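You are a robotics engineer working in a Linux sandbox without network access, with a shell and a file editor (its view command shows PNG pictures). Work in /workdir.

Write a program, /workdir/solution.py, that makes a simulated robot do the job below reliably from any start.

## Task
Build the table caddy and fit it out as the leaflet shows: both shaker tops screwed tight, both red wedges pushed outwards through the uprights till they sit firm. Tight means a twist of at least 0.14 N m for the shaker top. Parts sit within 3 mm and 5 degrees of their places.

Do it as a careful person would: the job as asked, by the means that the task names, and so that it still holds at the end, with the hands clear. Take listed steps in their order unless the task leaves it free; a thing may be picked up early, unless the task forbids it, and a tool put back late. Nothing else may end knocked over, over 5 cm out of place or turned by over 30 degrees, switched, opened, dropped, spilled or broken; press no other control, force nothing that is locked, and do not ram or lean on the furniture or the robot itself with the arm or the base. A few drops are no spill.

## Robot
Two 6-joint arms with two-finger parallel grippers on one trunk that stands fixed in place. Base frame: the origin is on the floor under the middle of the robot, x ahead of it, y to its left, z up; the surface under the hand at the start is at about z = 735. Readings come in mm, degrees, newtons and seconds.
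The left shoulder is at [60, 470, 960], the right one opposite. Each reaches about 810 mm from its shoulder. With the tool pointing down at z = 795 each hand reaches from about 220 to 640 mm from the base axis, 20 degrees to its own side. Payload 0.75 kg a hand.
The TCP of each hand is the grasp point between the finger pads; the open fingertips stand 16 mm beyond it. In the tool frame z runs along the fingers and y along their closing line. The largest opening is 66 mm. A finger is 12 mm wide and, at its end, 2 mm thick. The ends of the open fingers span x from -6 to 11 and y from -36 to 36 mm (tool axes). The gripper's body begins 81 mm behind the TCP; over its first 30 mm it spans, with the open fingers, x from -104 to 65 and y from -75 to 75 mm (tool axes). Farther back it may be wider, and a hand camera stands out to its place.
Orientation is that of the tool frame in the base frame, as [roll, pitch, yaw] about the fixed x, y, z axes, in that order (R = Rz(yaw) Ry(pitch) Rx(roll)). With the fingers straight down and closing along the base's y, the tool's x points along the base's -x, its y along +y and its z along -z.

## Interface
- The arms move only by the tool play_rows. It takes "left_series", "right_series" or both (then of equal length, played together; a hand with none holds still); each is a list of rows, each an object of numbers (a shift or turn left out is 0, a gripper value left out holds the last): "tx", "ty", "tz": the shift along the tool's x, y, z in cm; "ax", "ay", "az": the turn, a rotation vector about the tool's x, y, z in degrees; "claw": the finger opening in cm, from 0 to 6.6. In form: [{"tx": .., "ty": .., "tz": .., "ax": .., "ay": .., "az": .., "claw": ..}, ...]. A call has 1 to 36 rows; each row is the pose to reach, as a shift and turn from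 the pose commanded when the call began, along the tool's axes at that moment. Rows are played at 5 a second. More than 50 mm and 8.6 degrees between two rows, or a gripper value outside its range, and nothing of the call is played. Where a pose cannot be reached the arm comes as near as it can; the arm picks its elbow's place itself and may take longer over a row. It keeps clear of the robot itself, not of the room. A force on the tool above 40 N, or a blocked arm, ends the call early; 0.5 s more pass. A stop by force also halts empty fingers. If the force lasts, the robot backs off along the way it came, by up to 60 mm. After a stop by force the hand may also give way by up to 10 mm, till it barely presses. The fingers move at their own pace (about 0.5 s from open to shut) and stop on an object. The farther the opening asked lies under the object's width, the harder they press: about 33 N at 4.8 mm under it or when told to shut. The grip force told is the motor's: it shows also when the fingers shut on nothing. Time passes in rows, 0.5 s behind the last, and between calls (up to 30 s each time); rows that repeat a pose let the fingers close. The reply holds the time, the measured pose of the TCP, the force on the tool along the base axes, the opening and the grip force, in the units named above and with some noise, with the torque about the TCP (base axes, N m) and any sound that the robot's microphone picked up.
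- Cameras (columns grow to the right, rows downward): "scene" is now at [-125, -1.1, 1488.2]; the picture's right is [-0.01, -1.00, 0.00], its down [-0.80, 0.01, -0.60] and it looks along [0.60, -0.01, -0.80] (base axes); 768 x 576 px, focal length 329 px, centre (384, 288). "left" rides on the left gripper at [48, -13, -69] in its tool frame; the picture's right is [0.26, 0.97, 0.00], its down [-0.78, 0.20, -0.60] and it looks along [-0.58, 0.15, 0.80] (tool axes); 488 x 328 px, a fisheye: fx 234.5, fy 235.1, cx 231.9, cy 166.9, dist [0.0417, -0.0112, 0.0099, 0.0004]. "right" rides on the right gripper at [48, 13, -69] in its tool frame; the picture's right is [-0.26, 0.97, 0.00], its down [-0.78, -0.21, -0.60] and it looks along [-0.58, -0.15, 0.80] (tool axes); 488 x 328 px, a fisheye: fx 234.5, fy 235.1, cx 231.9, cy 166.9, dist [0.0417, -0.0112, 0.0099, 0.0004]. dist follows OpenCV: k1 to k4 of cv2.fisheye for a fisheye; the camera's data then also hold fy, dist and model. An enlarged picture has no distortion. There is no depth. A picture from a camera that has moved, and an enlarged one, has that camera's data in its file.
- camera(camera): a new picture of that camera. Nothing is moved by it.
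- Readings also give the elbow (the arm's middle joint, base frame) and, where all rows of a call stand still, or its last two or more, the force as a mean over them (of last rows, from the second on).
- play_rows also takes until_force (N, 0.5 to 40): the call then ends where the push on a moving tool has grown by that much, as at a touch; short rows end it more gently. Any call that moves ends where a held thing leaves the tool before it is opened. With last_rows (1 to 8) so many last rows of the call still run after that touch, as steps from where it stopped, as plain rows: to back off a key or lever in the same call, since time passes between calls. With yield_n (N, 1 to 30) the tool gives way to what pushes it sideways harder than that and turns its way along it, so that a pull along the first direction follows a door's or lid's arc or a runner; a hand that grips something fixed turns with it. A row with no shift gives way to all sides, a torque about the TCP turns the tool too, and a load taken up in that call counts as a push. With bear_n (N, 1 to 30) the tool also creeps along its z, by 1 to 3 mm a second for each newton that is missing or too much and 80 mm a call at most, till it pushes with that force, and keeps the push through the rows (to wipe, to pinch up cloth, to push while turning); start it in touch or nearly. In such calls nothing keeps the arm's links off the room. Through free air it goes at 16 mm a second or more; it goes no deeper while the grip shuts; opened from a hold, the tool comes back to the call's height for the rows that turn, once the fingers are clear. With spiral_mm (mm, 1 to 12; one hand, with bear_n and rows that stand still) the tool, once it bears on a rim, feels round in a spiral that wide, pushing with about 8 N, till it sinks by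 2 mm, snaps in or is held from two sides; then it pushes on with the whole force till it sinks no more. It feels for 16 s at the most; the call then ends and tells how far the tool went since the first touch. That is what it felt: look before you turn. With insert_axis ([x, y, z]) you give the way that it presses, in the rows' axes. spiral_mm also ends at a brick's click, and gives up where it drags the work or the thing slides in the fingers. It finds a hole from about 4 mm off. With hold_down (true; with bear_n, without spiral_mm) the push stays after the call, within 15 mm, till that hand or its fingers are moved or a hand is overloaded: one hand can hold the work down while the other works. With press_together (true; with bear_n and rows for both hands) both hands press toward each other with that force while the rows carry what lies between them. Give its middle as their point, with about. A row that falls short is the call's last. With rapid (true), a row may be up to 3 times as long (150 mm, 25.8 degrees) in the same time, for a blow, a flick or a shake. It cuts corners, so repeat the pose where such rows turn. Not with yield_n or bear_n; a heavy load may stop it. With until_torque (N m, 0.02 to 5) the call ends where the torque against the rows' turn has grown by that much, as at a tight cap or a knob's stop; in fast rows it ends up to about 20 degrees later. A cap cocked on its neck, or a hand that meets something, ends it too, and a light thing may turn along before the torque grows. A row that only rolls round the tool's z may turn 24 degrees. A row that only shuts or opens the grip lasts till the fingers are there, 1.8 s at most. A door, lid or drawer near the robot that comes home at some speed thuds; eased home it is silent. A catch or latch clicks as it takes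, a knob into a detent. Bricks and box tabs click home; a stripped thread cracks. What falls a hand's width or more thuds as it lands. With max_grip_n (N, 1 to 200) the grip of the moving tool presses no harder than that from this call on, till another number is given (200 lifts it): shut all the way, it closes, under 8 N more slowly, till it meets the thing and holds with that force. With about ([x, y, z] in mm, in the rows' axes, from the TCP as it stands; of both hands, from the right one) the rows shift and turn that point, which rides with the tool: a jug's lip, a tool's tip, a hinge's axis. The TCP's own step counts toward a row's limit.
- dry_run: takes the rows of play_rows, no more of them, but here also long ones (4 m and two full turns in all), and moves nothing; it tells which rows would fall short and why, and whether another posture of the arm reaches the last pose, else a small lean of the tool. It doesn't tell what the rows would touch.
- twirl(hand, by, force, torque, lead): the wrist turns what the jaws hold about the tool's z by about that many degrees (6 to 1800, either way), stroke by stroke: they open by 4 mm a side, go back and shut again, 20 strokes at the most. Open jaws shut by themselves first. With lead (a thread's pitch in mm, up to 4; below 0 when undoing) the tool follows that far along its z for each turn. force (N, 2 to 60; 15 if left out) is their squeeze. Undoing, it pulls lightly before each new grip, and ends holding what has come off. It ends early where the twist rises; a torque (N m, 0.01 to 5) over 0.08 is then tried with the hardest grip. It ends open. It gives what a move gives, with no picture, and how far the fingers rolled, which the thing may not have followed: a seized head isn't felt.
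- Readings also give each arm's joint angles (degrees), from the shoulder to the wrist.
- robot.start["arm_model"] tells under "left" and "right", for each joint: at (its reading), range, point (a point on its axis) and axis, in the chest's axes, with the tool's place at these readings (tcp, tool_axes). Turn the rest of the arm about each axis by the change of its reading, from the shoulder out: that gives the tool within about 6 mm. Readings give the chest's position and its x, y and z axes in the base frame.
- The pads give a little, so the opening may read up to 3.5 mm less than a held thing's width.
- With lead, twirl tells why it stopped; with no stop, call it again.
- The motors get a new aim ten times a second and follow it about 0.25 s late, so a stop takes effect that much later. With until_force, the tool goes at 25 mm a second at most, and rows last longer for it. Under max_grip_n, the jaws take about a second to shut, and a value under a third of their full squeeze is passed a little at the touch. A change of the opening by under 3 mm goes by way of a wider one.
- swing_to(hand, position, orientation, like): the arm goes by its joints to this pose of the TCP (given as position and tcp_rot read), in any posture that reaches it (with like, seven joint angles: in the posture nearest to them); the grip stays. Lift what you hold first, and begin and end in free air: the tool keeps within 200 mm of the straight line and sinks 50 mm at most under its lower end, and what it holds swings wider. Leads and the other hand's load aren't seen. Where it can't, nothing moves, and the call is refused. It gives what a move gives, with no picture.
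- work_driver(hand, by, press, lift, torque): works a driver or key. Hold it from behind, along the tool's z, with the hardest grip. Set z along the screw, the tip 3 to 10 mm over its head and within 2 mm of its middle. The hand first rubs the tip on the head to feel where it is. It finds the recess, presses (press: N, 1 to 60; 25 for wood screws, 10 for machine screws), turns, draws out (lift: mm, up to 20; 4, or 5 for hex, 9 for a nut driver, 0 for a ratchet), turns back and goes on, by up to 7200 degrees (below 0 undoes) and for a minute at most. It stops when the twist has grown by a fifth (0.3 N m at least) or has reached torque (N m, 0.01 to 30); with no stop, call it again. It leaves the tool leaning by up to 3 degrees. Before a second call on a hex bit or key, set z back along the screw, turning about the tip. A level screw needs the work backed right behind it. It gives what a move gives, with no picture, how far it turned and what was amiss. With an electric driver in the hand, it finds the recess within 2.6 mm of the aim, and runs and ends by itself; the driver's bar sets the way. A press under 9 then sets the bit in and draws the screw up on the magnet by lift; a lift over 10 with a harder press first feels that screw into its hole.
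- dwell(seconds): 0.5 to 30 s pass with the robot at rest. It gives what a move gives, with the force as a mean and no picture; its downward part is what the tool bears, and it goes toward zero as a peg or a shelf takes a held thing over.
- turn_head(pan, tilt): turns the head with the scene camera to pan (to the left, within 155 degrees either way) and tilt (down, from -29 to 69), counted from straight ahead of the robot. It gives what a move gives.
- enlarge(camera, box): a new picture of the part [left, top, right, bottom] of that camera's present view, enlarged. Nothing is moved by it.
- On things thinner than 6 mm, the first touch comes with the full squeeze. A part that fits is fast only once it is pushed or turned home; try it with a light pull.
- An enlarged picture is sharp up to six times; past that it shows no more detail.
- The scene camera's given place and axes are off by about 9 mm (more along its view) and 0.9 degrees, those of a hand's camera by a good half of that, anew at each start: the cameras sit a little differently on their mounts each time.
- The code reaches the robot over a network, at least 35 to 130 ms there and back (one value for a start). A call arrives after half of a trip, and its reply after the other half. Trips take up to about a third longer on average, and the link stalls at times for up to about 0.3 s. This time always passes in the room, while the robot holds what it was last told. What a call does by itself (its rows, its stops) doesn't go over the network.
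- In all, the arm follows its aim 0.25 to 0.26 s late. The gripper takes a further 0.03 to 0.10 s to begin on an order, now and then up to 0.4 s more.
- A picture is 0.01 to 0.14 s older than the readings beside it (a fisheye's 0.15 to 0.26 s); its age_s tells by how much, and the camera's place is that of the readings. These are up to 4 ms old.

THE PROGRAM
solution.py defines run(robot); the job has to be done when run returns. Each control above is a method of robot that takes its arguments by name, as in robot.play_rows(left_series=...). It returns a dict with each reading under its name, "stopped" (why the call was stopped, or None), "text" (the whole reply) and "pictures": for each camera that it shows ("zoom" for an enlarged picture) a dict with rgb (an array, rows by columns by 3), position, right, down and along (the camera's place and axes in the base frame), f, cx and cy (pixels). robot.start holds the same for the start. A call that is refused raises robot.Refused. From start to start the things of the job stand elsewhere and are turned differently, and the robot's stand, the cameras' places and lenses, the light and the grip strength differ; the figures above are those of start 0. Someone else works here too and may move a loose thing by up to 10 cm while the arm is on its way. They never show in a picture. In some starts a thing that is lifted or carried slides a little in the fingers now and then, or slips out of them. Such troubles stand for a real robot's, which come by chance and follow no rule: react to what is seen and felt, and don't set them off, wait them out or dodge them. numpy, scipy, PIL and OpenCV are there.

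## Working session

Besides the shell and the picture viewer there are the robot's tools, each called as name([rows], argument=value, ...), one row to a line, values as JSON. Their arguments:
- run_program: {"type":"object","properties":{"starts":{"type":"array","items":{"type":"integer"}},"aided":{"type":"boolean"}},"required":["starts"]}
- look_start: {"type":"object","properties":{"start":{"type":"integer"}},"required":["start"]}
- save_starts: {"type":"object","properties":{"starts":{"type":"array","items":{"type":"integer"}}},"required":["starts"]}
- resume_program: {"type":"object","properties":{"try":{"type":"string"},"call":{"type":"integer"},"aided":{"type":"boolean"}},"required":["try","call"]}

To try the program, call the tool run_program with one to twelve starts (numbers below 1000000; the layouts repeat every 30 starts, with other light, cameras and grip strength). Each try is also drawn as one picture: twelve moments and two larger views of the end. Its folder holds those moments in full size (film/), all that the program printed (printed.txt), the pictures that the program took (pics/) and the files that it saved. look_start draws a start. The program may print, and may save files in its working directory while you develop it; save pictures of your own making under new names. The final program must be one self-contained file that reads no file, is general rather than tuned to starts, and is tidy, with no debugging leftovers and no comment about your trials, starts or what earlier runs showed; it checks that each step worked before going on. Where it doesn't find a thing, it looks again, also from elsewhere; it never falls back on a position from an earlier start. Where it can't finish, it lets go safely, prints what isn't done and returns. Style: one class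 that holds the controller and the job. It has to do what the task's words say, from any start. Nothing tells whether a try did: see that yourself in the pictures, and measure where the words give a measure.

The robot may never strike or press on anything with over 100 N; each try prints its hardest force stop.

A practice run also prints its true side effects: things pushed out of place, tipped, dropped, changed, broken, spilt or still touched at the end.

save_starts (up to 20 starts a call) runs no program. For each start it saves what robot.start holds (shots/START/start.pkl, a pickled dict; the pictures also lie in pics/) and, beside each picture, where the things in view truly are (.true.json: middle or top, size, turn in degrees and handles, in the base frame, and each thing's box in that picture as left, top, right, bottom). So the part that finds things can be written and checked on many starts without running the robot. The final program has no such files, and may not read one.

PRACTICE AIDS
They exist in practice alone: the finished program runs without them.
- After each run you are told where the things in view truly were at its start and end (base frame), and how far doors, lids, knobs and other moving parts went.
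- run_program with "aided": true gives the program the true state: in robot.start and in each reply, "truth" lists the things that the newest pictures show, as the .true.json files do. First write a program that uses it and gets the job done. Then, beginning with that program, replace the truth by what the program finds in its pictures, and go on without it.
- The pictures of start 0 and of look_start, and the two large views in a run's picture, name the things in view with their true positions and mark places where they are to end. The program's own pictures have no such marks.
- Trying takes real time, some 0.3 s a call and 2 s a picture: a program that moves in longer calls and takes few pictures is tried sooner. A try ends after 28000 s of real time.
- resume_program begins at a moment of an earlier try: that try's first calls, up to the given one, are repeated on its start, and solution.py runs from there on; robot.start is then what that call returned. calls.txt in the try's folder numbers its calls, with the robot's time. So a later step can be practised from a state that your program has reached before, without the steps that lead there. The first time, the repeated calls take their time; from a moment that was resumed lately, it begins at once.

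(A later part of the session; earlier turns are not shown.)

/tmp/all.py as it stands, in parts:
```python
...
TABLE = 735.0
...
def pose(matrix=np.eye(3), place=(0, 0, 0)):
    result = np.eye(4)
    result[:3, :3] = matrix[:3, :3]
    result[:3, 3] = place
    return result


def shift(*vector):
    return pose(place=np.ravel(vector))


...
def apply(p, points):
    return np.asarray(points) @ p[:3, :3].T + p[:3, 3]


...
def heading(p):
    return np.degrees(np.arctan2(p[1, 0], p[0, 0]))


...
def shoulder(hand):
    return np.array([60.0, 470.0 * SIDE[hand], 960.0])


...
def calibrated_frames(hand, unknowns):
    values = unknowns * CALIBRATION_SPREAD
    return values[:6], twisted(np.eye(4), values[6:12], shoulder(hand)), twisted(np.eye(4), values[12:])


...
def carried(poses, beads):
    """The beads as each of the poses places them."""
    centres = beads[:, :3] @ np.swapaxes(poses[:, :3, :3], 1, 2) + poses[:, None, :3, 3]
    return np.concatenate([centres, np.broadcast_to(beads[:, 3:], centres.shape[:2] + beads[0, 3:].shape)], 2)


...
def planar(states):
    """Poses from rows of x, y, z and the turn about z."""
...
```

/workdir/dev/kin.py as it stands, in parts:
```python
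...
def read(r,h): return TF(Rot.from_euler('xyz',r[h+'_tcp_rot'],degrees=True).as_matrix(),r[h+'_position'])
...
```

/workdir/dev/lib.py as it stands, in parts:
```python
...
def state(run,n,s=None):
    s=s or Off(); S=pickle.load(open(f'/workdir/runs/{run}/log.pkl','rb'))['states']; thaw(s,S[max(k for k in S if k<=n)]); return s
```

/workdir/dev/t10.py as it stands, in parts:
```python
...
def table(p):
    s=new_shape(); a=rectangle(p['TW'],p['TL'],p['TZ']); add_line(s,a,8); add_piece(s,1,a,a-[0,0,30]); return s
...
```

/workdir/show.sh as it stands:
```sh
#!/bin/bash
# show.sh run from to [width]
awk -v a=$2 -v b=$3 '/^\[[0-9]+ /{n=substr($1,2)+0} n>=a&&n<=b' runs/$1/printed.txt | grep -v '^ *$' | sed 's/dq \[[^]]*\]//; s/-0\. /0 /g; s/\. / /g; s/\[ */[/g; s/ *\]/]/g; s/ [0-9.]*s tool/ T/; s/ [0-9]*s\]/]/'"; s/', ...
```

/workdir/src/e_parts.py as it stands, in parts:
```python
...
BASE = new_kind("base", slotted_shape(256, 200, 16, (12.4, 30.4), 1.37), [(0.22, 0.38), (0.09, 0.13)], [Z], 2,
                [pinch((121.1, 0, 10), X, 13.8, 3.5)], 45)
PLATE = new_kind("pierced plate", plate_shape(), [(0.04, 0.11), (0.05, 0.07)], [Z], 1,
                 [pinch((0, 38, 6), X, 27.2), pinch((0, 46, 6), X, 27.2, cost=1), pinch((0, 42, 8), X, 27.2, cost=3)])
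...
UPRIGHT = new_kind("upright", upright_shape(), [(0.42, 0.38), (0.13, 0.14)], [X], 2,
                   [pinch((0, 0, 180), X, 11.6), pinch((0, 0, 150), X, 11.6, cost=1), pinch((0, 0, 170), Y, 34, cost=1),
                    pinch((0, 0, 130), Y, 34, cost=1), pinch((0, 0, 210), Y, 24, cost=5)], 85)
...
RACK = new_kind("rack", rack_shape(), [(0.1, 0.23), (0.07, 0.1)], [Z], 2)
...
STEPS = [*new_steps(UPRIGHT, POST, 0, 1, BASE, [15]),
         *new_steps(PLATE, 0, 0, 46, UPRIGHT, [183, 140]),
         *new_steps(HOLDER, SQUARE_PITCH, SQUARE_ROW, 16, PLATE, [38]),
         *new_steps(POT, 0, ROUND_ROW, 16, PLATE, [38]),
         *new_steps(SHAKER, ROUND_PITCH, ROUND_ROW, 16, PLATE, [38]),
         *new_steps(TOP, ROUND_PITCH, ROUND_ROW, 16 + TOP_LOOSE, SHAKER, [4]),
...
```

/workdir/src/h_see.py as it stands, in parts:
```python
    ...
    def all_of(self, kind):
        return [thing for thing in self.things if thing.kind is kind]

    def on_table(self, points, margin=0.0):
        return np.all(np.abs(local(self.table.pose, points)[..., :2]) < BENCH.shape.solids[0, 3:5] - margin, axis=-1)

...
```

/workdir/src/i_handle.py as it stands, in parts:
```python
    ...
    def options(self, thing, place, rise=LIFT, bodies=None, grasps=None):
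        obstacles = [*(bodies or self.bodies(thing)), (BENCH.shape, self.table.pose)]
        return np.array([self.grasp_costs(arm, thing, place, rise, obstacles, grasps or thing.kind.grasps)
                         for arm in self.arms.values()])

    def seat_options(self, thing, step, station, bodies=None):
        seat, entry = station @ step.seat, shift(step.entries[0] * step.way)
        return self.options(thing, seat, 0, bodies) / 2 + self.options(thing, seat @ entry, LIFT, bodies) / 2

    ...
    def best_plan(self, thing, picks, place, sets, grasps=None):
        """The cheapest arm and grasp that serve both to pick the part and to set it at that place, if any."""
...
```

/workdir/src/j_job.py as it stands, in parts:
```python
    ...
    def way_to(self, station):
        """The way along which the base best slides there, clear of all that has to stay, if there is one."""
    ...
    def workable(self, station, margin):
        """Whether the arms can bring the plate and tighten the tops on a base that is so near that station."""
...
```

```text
                                                                                                                                                                                                                                                                                                                                                                                                                                                                                                                                                                                                                                                                                                                                                                                                                                                                                                                                                                                                                                                                                                                                                                                                                                                                                                                                                                          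                                                                                                                                                                                                                                                                                                                                                                                                                                                                                                                                                                                                                                                                                                                                                                                                            
EVENTS 81 LOST shaker top ; 82 the shaker top is not where it was ['make_room', 'clear_a ; 385 DROP toothpick pot 7/60 [246. -59.  38.] ; 401 LOST toothpick pot ; 497 DROP right shaker 36/51 [148. -86. 117.] ; 515 LOST shaker ; 720 DROP left wedge 15/34 [182.  80. 160.] ; 742 LOST wedge
END ok up1.1 up1.1 pl1.0 ho1.6 ho1.0 po1.0 sh0.4 sh1.6 to5.7 to5.9 ba1.0 we+1.5(1.6) we+2.5(2.5)/2 wall 1251

start 39: the program ran to its end; ended at 799 s after 518 calls; force stops 0; side effects: none; picture: runs/034_start39/film.png
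truly, at the start (base frame, mm): caddy base middle [522.0, -65.0, 743.0], turned 87.0 degrees; pierced plate middle [515.0, 250.0, 755.0], turned -90.0 degrees; handle bar middle [323.0, -82.0, 742.0], turned -77.0 degrees; dark upright middle [570.0, -260.0, 852.0], turned -90.0 degrees; red wedge middle [663.0, -374.0, 743.0], turned 111.0 degrees; lacquered holder middle [348.0, 237.0, 794.0], turned 153.0 degrees; spice shaker middle [499.0, -239.0, 772.0], turned 165.0 degrees; dark upright middle [570.0, -340.0, 852.0], turned -90.0 degrees; red wedge middle [399.0, -273.0, 743.0], turned 113.0 degrees; lacquered holder middle [343.0, 397.0, 794.0], turned 44.0 degrees; spice shaker middle [547.0, -488.0, 772.0], turned 100.0 degrees; toothpick pot middle [301.0, -391.0, 766.0], turned 167.0 degrees; shaker top middle [376.0, -358.0, 743.0], turned -106.0 degrees; shaker top middle [330.0, -524.0, 743.0], turned 79.0 degrees; leaflet middle [767.0, 51.0, 868.0], turned -88.0 degrees
truly, at the end (base frame, mm): caddy base middle [407.0, -29.0, 743.0], turned 92.0 degrees; pierced plate middle [407.0, -29.0, 785.0], turned -88.0 degrees; handle bar middle [443.0, -619.0, 742.0], turned 9.0 degrees; dark upright middle [410.0, -137.0, 850.0], turned -88.0 degrees; red wedge middle [663.0, -374.0, 743.0], turned 111.0 degrees; lacquered holder middle [464.0, 19.0, 810.0], turned -178.0 degrees; spice shaker middle [499.0, -239.0, 772.0], turned 165.0 degrees; dark upright middle [403.0, 79.0, 850.0], turned -88.0 degrees; red wedge middle [399.0, -273.0, 743.0], turned 113.0 degrees; lacquered holder middle [605.0, -38.0, 767.0], turned -112.0 degrees; spice shaker middle [547.0, -488.0, 772.0], turned 100.0 degrees; toothpick pot middle [301.0, -391.0, 766.0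], turned 167.0 degrees; shaker top middle [376.0, -358.0, 743.0], turned -106.0 degrees; shaker top middle [330.0, -524.0, 743.0], turned 79.0 degrees
                                                                                                                                                                                                                                                                                                                                                                                                                                                                                                                                                                                                                                                                                                                                                                                                                                                                                                                                                                                                                                                                                                                                                                                                                                                                                                                                                                                                                                                                                                                                                                                                                                                                                                                                                                        
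EVENTS 198 DROP pierced plate 12/26 [-163.  175.  235.] ; 211 LOST pierced plate ; 272 DROP left holder 21/29 [-96.  98. 138.] ; 286 LOST holder ; 364 LOST wedge ; 381 LOST holder ; 381 the holder can't be grasped ['install', 'choose', 'set_a ; 408 LOST holder ; 408 the holder can't be grasped ['install', 'choose', 'set_a ; 433 LOST holder ; 433 the holder can't be grasped ['install', 'choose', 'set_a ; 459 LOST holder ; 459 the holder can't be grasped ['install', 'choose', 'set_a ; 484 LOST holder ; 484 the holder can't be grasped ['install', 'choose', 'set_a ; 511 LOST holder ; 511 the holder can't be grasped ['install', 'choose', 'set_a
END right holder up0.2 up0.8 pl0.0 ho1.6 ho92.0 po363.9 sh312.9 sh204.1 to402.1 to274.1 ba619.7/83 we-344.1(398.3)/21 we+143.1(246.5)/159 wall 844

start 40: the program ran to its end; ended at 577 s after 428 calls; force stops 0; side effects: none; picture: runs/034_start40/film.png
truly, at the start (base frame, mm): caddy base middle [507.0, 21.0, 743.0], turned -87.0 degrees; pierced plate middle [515.0, 300.0, 755.0], turned -90.0 degrees; handle bar middle [318.0, -84.0, 742.0], turned -91.0 degrees; dark upright middle [570.0, -210.0, 852.0], turned -90.0 degrees; red wedge middle [638.0, -468.0, 743.0], turned -137.0 degrees; lacquered holder middle [342.0, 245.0, 794.0], turned 15.0 degrees; spice shaker middle [641.0, -169.0, 772.0], turned 91.0 degrees; dark upright middle [570.0, -290.0, 852.0], turned -90.0 degrees; red wedge middle [410.0, -171.0, 743.0], turned -112.0 degrees; lacquered holder middle [327.0, 378.0, 794.0], turned 117.0 degrees; spice shaker middle [762.0, -287.0, 772.0], turned 34.0 degrees; toothpick pot middle [623.0, -400.0, 766.0], turned 53.0 degrees; shaker top middle [427.0, -414.0, 743.0], turned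 70.0 degrees; shaker top middle [409.0, -271.0, 743.0], turned -114.0 degrees
truly, at the end (base frame, mm): caddy base middle [412.0, 18.0, 743.0], turned -78.0 degrees; pierced plate middle [412.0, 18.0, 785.0], turned -78.0 degrees; handle bar middle [407.0, -547.0, 742.0], turned 157.0 degrees; dark upright middle [435.0, -87.0, 850.0], turned -78.0 degrees; red wedge middle [638.0, -468.0, 743.0], turned -137.0 degrees; lacquered holder middle [458.0, 74.0, 810.0], turned -78.0 degrees; spice shaker middle [641.0, -169.0, 772.0], turned 91.0 degrees; dark upright middle [390.0, 124.0, 850.0], turned -78.0 degrees; red wedge middle [331.0, -341.0, 743.0], turned -57.0 degrees; lacquered holder middle [588.0, 4.0, 767.0], turned 14.0 degrees; spice shaker middle [762.0, -287.0, 772.0], turned 34.0 degrees; toothpick pot middle [623.0, -400.0, 766.0], turned 53.0 degrees; shaker top middle [427.0, -414.0, 743.0], turned 70.0 degrees; shaker top middle [409.0, -271.0, 743.0], turned -114.0 degrees
                                                                                                                                                                                                                                                                                                                                                                                                                                                                                                                                                                                                                                                                                                                                                                                                                                                                                                                                                                                                                                                                                                                                                                                                                                                                                                                                                                                                                                    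                                                                                                                                                                                                                                                                                                                                                                                                                                                                                                                 
EVENTS 315 DROP right holder 23/28 [ 44.  99. 140.] ; 330 LOST holder ; 345 LOST holder ; 345 the holder can't be grasped ['install', 'choose', 'set_a ; 364 LOST holder ; 364 the holder can't be grasped ['install', 'choose', 'set_a ; 383 LOST holder ; 383 the holder can't be grasped ['install', 'choose', 'set_a ; 402 LOST holder ; 402 the holder can't be grasped ['install', 'choose', 'set_a ; 421 LOST holder ; 421 the holder can't be grasped ['install', 'choose', 'set_a
END right holder up0.6 up0.8 pl0.0 ho0.9 ho91.2 po485.8 sh382.5 sh292.3 to357.3 to230.6 ba594.8/55 we-434.8(502.7)/159 we+233.8(344.0)/21 wall 671

start 41: the program ran to its end; ended at 1200 s after 939 calls; force stops 0; side effects: none; picture: runs/034_start41/film.png
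truly, at the start (base frame, mm): caddy base middle [572.0, -17.0, 743.0], turned -101.0 degrees; pierced plate middle [565.0, 300.0, 755.0], turned -90.0 degrees; handle bar middle [373.0, -8.0, 742.0], turned -87.0 degrees; dark upright middle [620.0, -210.0, 852.0], turned -90.0 degrees; red wedge middle [456.0, -253.0, 743.0], turned 170.0 degrees; lacquered holder middle [395.0, 202.0, 794.0], turned -62.0 degrees; spice shaker middle [460.0, -313.0, 772.0], turned -48.0 degrees; dark upright middle [620.0, -290.0, 852.0], turned -90.0 degrees; red wedge middle [531.0, -424.0, 743.0], turned -61.0 degrees; lacquered holder middle [388.0, 388.0, 794.0], turned -154.0 degrees; spice shaker middle [407.0, -197.0, 772.0], turned 100.0 degrees; toothpick pot middle [539.0, -266.0, 766.0], turned 166.0 degrees; shaker top middle [432.0, -521.0, 743.0], turned -110.0 degrees; shaker top middle [370.0, -268.0, 743.0], turned 169.0 degrees
truly, at the end (base frame, mm): caddy base middle [406.0, -9.0, 743.0], turned -92.0 degrees; pierced plate middle [406.0, -9.0, 785.0], turned -91.0 degrees; handle bar middle [407.0, -9.0, 928.0], turned -92.0 degrees; dark upright middle [403.0, -117.0, 850.0], turned -92.0 degrees; red wedge middle [477.0, -103.0, 797.0], turned -22.0 degrees; lacquered holder middle [464.0, 35.0, 810.0], turned -1.0 degrees; spice shaker middle [351.0, 57.0, 788.0], turned -93.0 degrees; dark upright middle [409.0, 99.0, 850.0], turned -92.0 degrees; red wedge middle [409.0, 94.0, 943.0], turned 88.0 degrees; lacquered holder middle [463.0, -57.0, 810.0], turned 88.0 degrees; spice shaker middle [348.0, -73.0, 788.0], turned -37.0 degrees; toothpick pot middle [350.0, -8.0, 782.0], turned -99.0 degrees; shaker top middle [348.0, -73.0, 829.0],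 turned -85.0 degrees; shaker top middle [351.0, 57.0, 829.0], turned 35.0 degrees
                                                                                                                                                                                                                                                                                                                                                                                                                                                                                                                                                                                                                                                                                                                                                                                                                                                                                                                                                                                                                                                                                                                                                                                                                                                                                                                                                                                                                                                                                                                                                                                                                                                           
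EVENTS 366 DROP left shaker 10/31 [163.  83. 148.] ; 383 LOST shaker ; 508 DROP right shaker top 9/29 [350.  22. 104.] ; 528 LOST shaker top ; 543 the shaker is not seen in the fingers ['install', 'sight ; 571 the shaker is not seen in the fingers ['install', 'sight ; 603 the left shaker does not sit right ['install'] ; 813 DROP right wedge 15/24 [116.  32. 235.] ; 836 LOST wedge ; 840 LOST wedge ; 840 the wedge can't be grasped ['install', 'choose', 'set_as ; 861 LOST wedge ; 861 the wedge can't be grasped ['install', 'choose', 'set_as ; 882 LOST wedge ; 882 the wedge can't be grasped ['install', 'choose', 'set_as ; 903 LOST wedge ; 903 the wedge can't be grasped ['install', 'choose', 'set_as ; 924 LOST wedge ; 924 the wedge can't be grasped ['install', 'choose', 'set_as
END right wedge up0.8 up0.8 pl0.0 ho0.6 ho1.6 po1.0 sh2.3 sh0.3 to6.2 to5.7 ba1.0 we+2.5(2.6) we-9.0(164.0)/70 wall 1346

start 44: the program ran to its end; ended at 488 s after 355 calls; force stops 0; side effects: none; picture: runs/034_start44/film.png
truly, at the start (base frame, mm): caddy base middle [523.0, 4.0, 743.0], turned -18.0 degrees; pierced plate middle [515.0, 300.0, 755.0], turned -90.0 degrees; handle bar middle [335.0, 0.0, 742.0], turned -90.0 degrees; dark upright middle [570.0, -210.0, 852.0], turned -90.0 degrees; red wedge middle [379.0, -194.0, 743.0], turned -169.0 degrees; lacquered holder middle [339.0, 261.0, 794.0], turned -125.0 degrees; spice shaker middle [276.0, 26.0, 772.0], turned 159.0 degrees; dark upright middle [570.0, -290.0, 852.0], turned -90.0 degrees; red wedge middle [466.0, -166.0, 743.0], turned -27.0 degrees; lacquered holder middle [342.0, 428.0, 794.0], turned -129.0 degrees; spice shaker middle [664.0, -488.0, 772.0], turned 89.0 degrees; toothpick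 pot middle [385.0, -314.0, 766.0], turned 74.0 degrees; shaker top middle [430.0, -470.0, 743.0], turned -43.0 degrees; shaker top middle [566.0, -436.0, 743.0], turned 78.0 degrees
truly, at the end (base frame, mm): caddy base middle [405.0, -15.0, 743.0], turned -82.0 degrees; pierced plate middle [523.0, 57.0, 755.0], turned -80.0 degrees; handle bar middle [463.0, 542.0, 742.0], turned -8.0 degrees; dark upright middle [420.0, -122.0, 850.0], turned -82.0 degrees; red wedge middle [334.0, -517.0, 743.0], turned -62.0 degrees; lacquered holder middle [339.0, 261.0, 794.0], turned -125.0 degrees; spice shaker middle [309.0, -395.0, 772.0], turned 2.0 degrees; dark upright middle [390.0, 92.0, 850.0], turned -82.0 degrees; red wedge middle [493.0, -552.0, 743.0], turned -140.0 degrees; lacquered holder middle [342.0, 428.0, 794.0], turned -129.0 degrees; spice shaker middle [664.0, -488.0, 772.0], turned 89.0 degrees; toothpick pot middle [385.0, -314.0, 766.0], turned 74.0 degrees; shaker top middle [430.0, -470.0, 743.0], turned -43.0 degrees; shaker top middle [566.0, -436.0, 743.0], turned 78.0 degrees
                                                                                                                                                                                                                                                                                                                                                                                                                                                                                                                                                                                                                                                                                                                                                                                                                                                                                                                                                                                                                                                                                                                                                                                                                                                                                                                         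                                                                                                                                                                                                                                                                                                                                                                                                                                                                                                                                                                   
EVENTS 289 DROP pierced plate 17/25 [-57. 122. 290.] ; 302 LOST pierced plate ; 306 LOST pierced plate ; 306 the pierced plate can't be grasped ['install', 'choose', ; 317 LOST pierced plate ; 317 the pierced plate can't be grasped ['install', 'choose', ; 328 LOST pierced plate ; 328 the pierced plate can't be grasped ['install', 'choose', ; 339 LOST pierced plate ; 339 the pierced plate can't be grasped ['install', 'choose', ; 350 LOST pierced plate ; 350 the pierced plate can't be grasped ['install', 'choose',
END pierced plate up0.1 up0.1 pl141.4/2 ho251.5/43 ho339.4/43 po293.8 sh439.0 sh311.3 to526.5 to396.7 ba590.1/74 we-587.7(636.5)/160 we+386.7(457.4)/20 wall 527
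```

```bash
cd /workdir; cat > /tmp/t.py <<'EOF'
exec(open('/workdir/dev/lib.py').read())
import warnings; warnings.simplefilter('ignore')
s=state('034_start33',93)
print([ (t.kind.name,t.pose[:3,3].round()) for t in s.things if t.kind in (PLATE,RACK,BASE)], s.table.pose[:3,3], heading(s.table.pose))
print([apply(calibrated_frames(h,a.unknowns)[1],shoulder(h)) for h,a in s.arms.items()],[np.degrees(calibrated_frames(h,a.unknowns)[0]) for h,a in s.arms.items()])
plate,=s.all_of(PLATE)
for hd in (-110,-100,-90,-80):
  print(hd)
  for x in (422,413,404,395,386,377,368):
    row=''
    for y in range(20,-130,-10):
        st=planar([x,y,TABLE,np.radians(hd)])
        if not s.on_table(carried(st[None],BASE.beads)[...,:3],4).all(): row+=' t  '; continue
        if s.way_to(st) is None: row+=' w  '; continue
        c=''
        for m in (8,4,0):
            far=shift(-m*Y)@st; up=[(UPRIGHT.shape,far@q.seat) for q in STEPS[:2]]
            if s.best_plan(plate,s.options(plate,plate.pose,bodies=s.fixtures),far,s.seat_options(plate,STEPS[2],far,s.fixtures+up)): c='P%d'%m; break
        if c:
            c+=next((str(m) for m in (8,4,0) if s.workable(st,m)),'-')
        row+='%-4s'%(c or ' p')
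    print(x,row)
EOF
OMP_NUM_THREADS=1 python3 /tmp/t.py
```

```text
[('pierced plate', array([510., 239., 751.])), ('base', array([525., -99., 735.])), ('rack', array([ 571., -340.,  735.]))] [608.4  -88.92 735.  ] 0.6532710617914533
[array([ 53.78, 475.7 , 959.18]), array([  65.16, -464.23,  959.16])] [array([ 0.56,  0.24, -0.37, -1.31,  1.07,  1.03]), array([ 0.68, -0.13, -0.08, -2.19,  0.84, -0.72])]
-110
422  w   w   w   w   w   w   w   p   p   p   p   p   p   p   p  
413  w   w   w   w   w   w   w  P40  p   p   p   p   p   p   p  
404  w   w   w   w   w   w  P8- P8-  p   p   p   p   p   p   p  
395  w   w   w   w   w   w  P8- P8- P0-  p   p   p   p   p   p  
386  t   t   t   t   t   t   t   t   t   t   t   t   t   t   t  
377  t   t   t   t   t   t   t   t   t   t   t   t   t   t   t  
368  t   t   t   t   t   t   t   t   t   t   t   t   t   t   t  
-100
422  w   w   w   w   w   w   p   p   p   p   p   p   p   p   p  
413  w   w   w   w   w   w  P00  p   p   p   p   p   p   p   p  
404  w   w   w   w   w   w  P44  p   p   p   p   p   p   p   p  
395  w   w   w   w   w  P80 P84  p   p   p   p   p   p   p   p  
386  w   w   w   w   w  P8- P8- P00  p   p   p   p   p   p   p  
377  w   w   w   w   w  P8- P8- P4-  p   p   p   p   p   p   p  
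368  t   t   t   t   t   t   t   t   t   t   t   t   t   t   t  
-90
422  w   w   w   w   w   w   p   p   p   p   p   p   p   p   p  
413  w   w   w   w   w   w   p   p   p   p   p   p   p   p   p  
404  w   w   w   w   w   w   p   p   p   p   p   p   p   p   p  
395  w   w   w   w   w   w   p   p   p   p   p   p   p   p   p  
386  w   w   w   w   w   w   p   p   p   p   p   p   p   p   p  
377  w   w   w   w   w   w  P00  p   p   p   p   p   p   p   p  
368  w   w   w   w   w   w  P44  p   p   p   p   p   p   p   p  
-80
422  w   w   w   w   w   w   w   p   p   p   p   p   p   p   p  
413  w   w   w   w   w   w   w   p   p   p   p   p   p   p   p  
404  w   w   w   w   w   w   w   p   p   p   p   p   p   p   p  
395  w   w   w   w   w   w   w   p   p   p   p   p   p   p   p  
386  w   w   w   w   w   w   w   p   p   p   p   p   p   p   p  
377  w   w   w   w   w   w   w   p   p   p   p   p   p   p   p  
368  t   t   t   t   t   t   t   t   t   t   t   t   t   t   t  
```

```bash
cd /workdir && ./show.sh 034_start37 414 735 125 | grep -E "detect shaker \(|>> (pick|set_|find|release)|!!|grip 0|\[s[lr]\].*T [^|]*\| shaker m" | sed 's/np.float64//; s/array//' | cut -c1-135 | head -70; ./show.sh 034_start41 528 604 150 | grep -E "detect shaker \(|>> (pick|set_|find|release)|!!|grip 0|\[s[lr]\].*T [^|]*\| shaker m" | sed 's/np.float64//; s/array//' | cut -c1-135
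```

```text
[414] !! DROP left shaker 43/64 [136 -65 131.]
[416] grip 0 w 0.0 F 15.5
[416] !! dropped [installtraveltraveldrive]
[417] >> release right
[431] !! LOST shaker
[434] >> find shaker
[482] >> pick shaker
[485] measure [sr] m0.97 n434 s1.3 T [0.1 0 0.4 0 0.1 0] | shaker m0.99 n317 [0.1 -0.1 -0.1 -0.1 0 0]
[489] grip 0 w 40.9 F 22.2
[492] measure [sr] m0.35 n195 s4.8 T [1.5 -0.7 1.3 0 0 0] | shaker m0.32 n187 [3.7 -1.2 4.4 -2.7 -2.2 0.1]
[492] measure [sr] m0.41 n189 s3.5 T [1.2 -0.3 1 0 0 0] | shaker m0.38 n182 [2.8 -0.8 5.4 -1.4 -2.2 0.1]
[492] measure [sr] m0.39 n187 s3.1 T [1.1 -0.1 0.9 0 0.1 0] | shaker m0.37 n179 [2.8 -0.8 5.4 -1.6 -2.2 0.4]
[492] !! the shaker is not seen in the fingers [installpicksight_load]
[493] >> release right
[511] >> find shaker
[521] detect shaker (([576.6, -153.6, 771.6]), (-89.8), 89)
[522] >> pick shaker
[525] measure [sr] m0.96 n504 s3.4 T [0.3 -0.5 0.4 0 0.2 -0.1] | shaker m0.97 n318 [1.9 -0.8 -2.8 0.1 0.3 0]
[532] grip 0 w 40.9 F 22.1
[535] measure [sr] m0.92 n473 s1.9 T [-0.2 0.1 -0.6 0 0.1 -0.1] | shaker m0.96 n305 [-0.8 -0.4 -0.6 0 0.3 -0.1]
[539] measure [sr] m0.95 n763 s3.2 T [-0.2 0.1 -0.1 0 0.1 0] | shaker m0.91 n177 [-0.1 0.2 0.1 0.2 -0.2 0] | base m1.00 n75 [
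[542] measure [sr] m0.96 n667 s1.7 T [0.2 -0.1 -0.1 0 0 0] | shaker m0.95 n172 [0.2 -0.1 -0.1 0 0 0] | base m1.00 n86 [-0.1 0
[550] measure [sr] m0.96 n588 s1.6 T [0 -0.1 -0.1 0 0 0] | shaker m0.91 n152 [0.5 0 -0.1 0.1 -0.4 0] | base m1.00 n77 [0 0 0 
[553] measure [sr] m0.97 n497 s1.5 T [0 0 0.1 0 0 0] | shaker m0.93 n140 [-0.5 0 0 0 0.4 0] | base m1.00 n64 [0 0 0 0 -0.1 0]
[559] measure [sr] m0.95 n486 s1.8 T [0.1 0.1 0.1 0 0 0] | shaker m0.91 n142 [0.1 -0.3 0.2 -0.6 0.2 0] | base m1.00 n62 [0 0.
[559] >> release right
[563] measure [sr] m0.95 n571 s2.0 T [0 -0.3 0.2 0 0 0] | shaker m0.96 n159 [0.1 -0.3 0.1 0.2 -0.3 0] | base m1.00 n71 [0 -0.
[567] >> set_aside shaker
[567] >> pick shaker
[570] measure [sr] m0.45 n352 s4.6 T [0 -0.4 0.2 0.3 0 -0.1] | shaker m0.29 n261 [0 -4.5 -4.7 0.1 -2.7 -1.7]
[570] measure [sr] m0.53 n346 s3.3 T [0.1 -0.4 0.1 0.3 0 -0.1] | shaker m0.40 n255 [1.1 6.8 -3.2 -1.3 3.2 -0.2]
[570] !! LOST shaker
[571] !! the shaker is not where it was [installchooseset_asidepicktake_holdreach]
[587] >> find shaker
[643] detect shaker (([563.4, -164.6, 772.5]), (-0.2), 93)
[645] >> set_aside shaker
[645] >> pick shaker
[648] measure [sr] m0.44 n249 s6.9 T [-1.8 0 -1.8 0 0.1 -0.2] | shaker m0.44 n249 [-6.9 1.9 1.2 -4.7 -0.1 -0.5]
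[648] measure [sr] m0.43 n267 s3.6 T [-0.6 -0.3 -0.7 0 0 -0.2] | shaker m0.43 n267 [-5.7 -21.7 -0.5 -1.3 0 -0.8]
[648] !! LOST shaker
[649] !! the shaker is not where it was [installchooseset_asidepicktake_holdreach]
[665] >> find shaker
[682] detect shaker (([563.5, -135.3, 773.2]), (92.7), 91)
[683] >> pick shaker
[686] measure [sr] m0.27 n282 s4.0 T [-1 0 -0.6 0 0.1 0] | shaker m0.24 n271 [5.2 -8.3 -1.1 -0.1 0.9 -1.3]
[686] measure [sr] m0.23 n295 s3.5 T [-0.7 0.3 -0.7 0.1 -0.1 -0.1] | shaker m0.20 n285 [3.5 6 -7.5 -1.1 6.6 13]
[686] !! LOST shaker
[687] !! the shaker is not where it was [installpicktake_holdreach]
[704] >> find shaker
[723] detect shaker (([442.4, 156.2, 807.1]), (-79.0), 91)
[724] >> pick shaker
[727] measure [sl] m0.87 n1740 s4.7 T [-0.1 0.2 -0.1 0 0 -0.1] | shaker m0.38 n191 [5 1.4 1.4 -0.3 1.2 -0.5] | base m0.86 n88
[727] measure [sl] m0.89 n1813 s5.8 T [-0.1 0.3 -0.1 0 0 -0.1] | shaker m0.57 n204 [5.6 -6.8 -14.3 0 1.9 -0.3] | base m0.86 n
[727] !! LOST shaker
[728] !! the shaker is not where it was [installpicktake_holdreach]
[528] !! LOST shaker top
[538] measure [sr] m0.93 n739 s4.1 T [0.1 0.1 0.1 0 0 0] | shaker m0.96 n27 [0.6 0.7 -2.9 1 -1.6 0] | base m0.96 n96 [0 0.1 0 0 0 0] | 
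[541] grip 0 w 40.9 F 26.4
[543] measure [sr] m0.93 n473 s3.0 T [-0.2 0.3 -0.3 -0.1 0 0.1] | shaker m0.30 n9 [0.3 0.3 2.1 0.4 -1.1 0] | base m0.93 n75 [0.1 0 0 0 
[543] measure [sr] m0.91 n493 s6.2 T [-0.2 0.3 -0.3 -0.1 0 0.1] | shaker m0.47 n31 [23.4 17.9 14.8 13.9 -23.4 4.1] | base m0.93 n75 [0.
[543] measure [sr] m0.82 n549 s4.1 T [-0.2 0.3 -0.3 -0.1 0 0.1] | shaker m0.29 n120 [9.6 4.9 19.8 4 -11 2.6] | base m0.93 n75 [0.1 0 0 
[543] !! the shaker is not seen in the fingers [installsight_load]
[544] >> release right
[566] measure [sr] m0.91 n707 s3.6 T [0.5 0.2 0.1 0 0 0] | shaker m0.98 n20 [-2 0.8 -0.5 1.1 -0.8 0] | base m0.96 n95 [0.1 0.1 0 0 0 0]
[569] grip 0 w 40.9 F 25.9
[571] measure [sr] m0.82 n530 s8.7 T [-0.4 0.1 -0.7 -0.1 0 0] | shaker m0.23 n102 [-4.8 0 17.9 1.4 1.6 0] | base m0.95 n75 [0 0 0.1 0 0
[571] measure [sr] m0.80 n533 s5.7 T [-0.4 0.1 -0.6 -0.1 0 0] | shaker m0.13 n101 [0.7 -0.6 18.3 0.3 -2.9 -0.1] | base m0.95 n75 [0 0 0
[571] measure [sr] m0.81 n555 s4.6 T [-0.4 0.1 -0.6 -0.1 0 0] | shaker m0.23 n108 [8.3 2 18.5 2.4 -9.3 -0.7] | base m0.95 n75 [0 0 0.1 
[571] !! the shaker is not seen in the fingers [installsight_load]
[572] >> release right
[594] measure [sr] m0.91 n725 s3.6 T [0.4 0.2 0.2 0 0 0] | shaker m0.95 n21 [-2.2 0 -0.6 0.4 -0.7 0] | base m0.95 n95 [0.1 0.1 -0.1 0 0
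[597] grip 0 w 40.9 F 25.6
[599] measure [sr] m0.94 n470 s3.0 T [-0.3 0.3 -0.7 0 0 0] | shaker m1.00 n5 [0.7 0.9 1.1 -0.2 -1.6 -0.1] | base m0.93 n75 [0 0 0 0 0 0
[599] >> release right
[603] measure [sr] m0.92 n666 s3.7 T [0.1 -0.2 0.2 0 0 0] | shaker m0.93 n14 [0.4 1.3 0 1.8 0.1 0] | base m0.94 n86 [0 -0.1 0 0 0 0] | 
[603] measure [sr] m0.92 n665 s3.5 T [0.1 -0.2 0.2 0 0 0] | shaker m0.91 n13 [1 1.7 0 2.3 -0.3 0] | base m0.94 n86 [0 0 0 0 0 0.] | hol
[603] !! the left shaker does not sit right [install]
```

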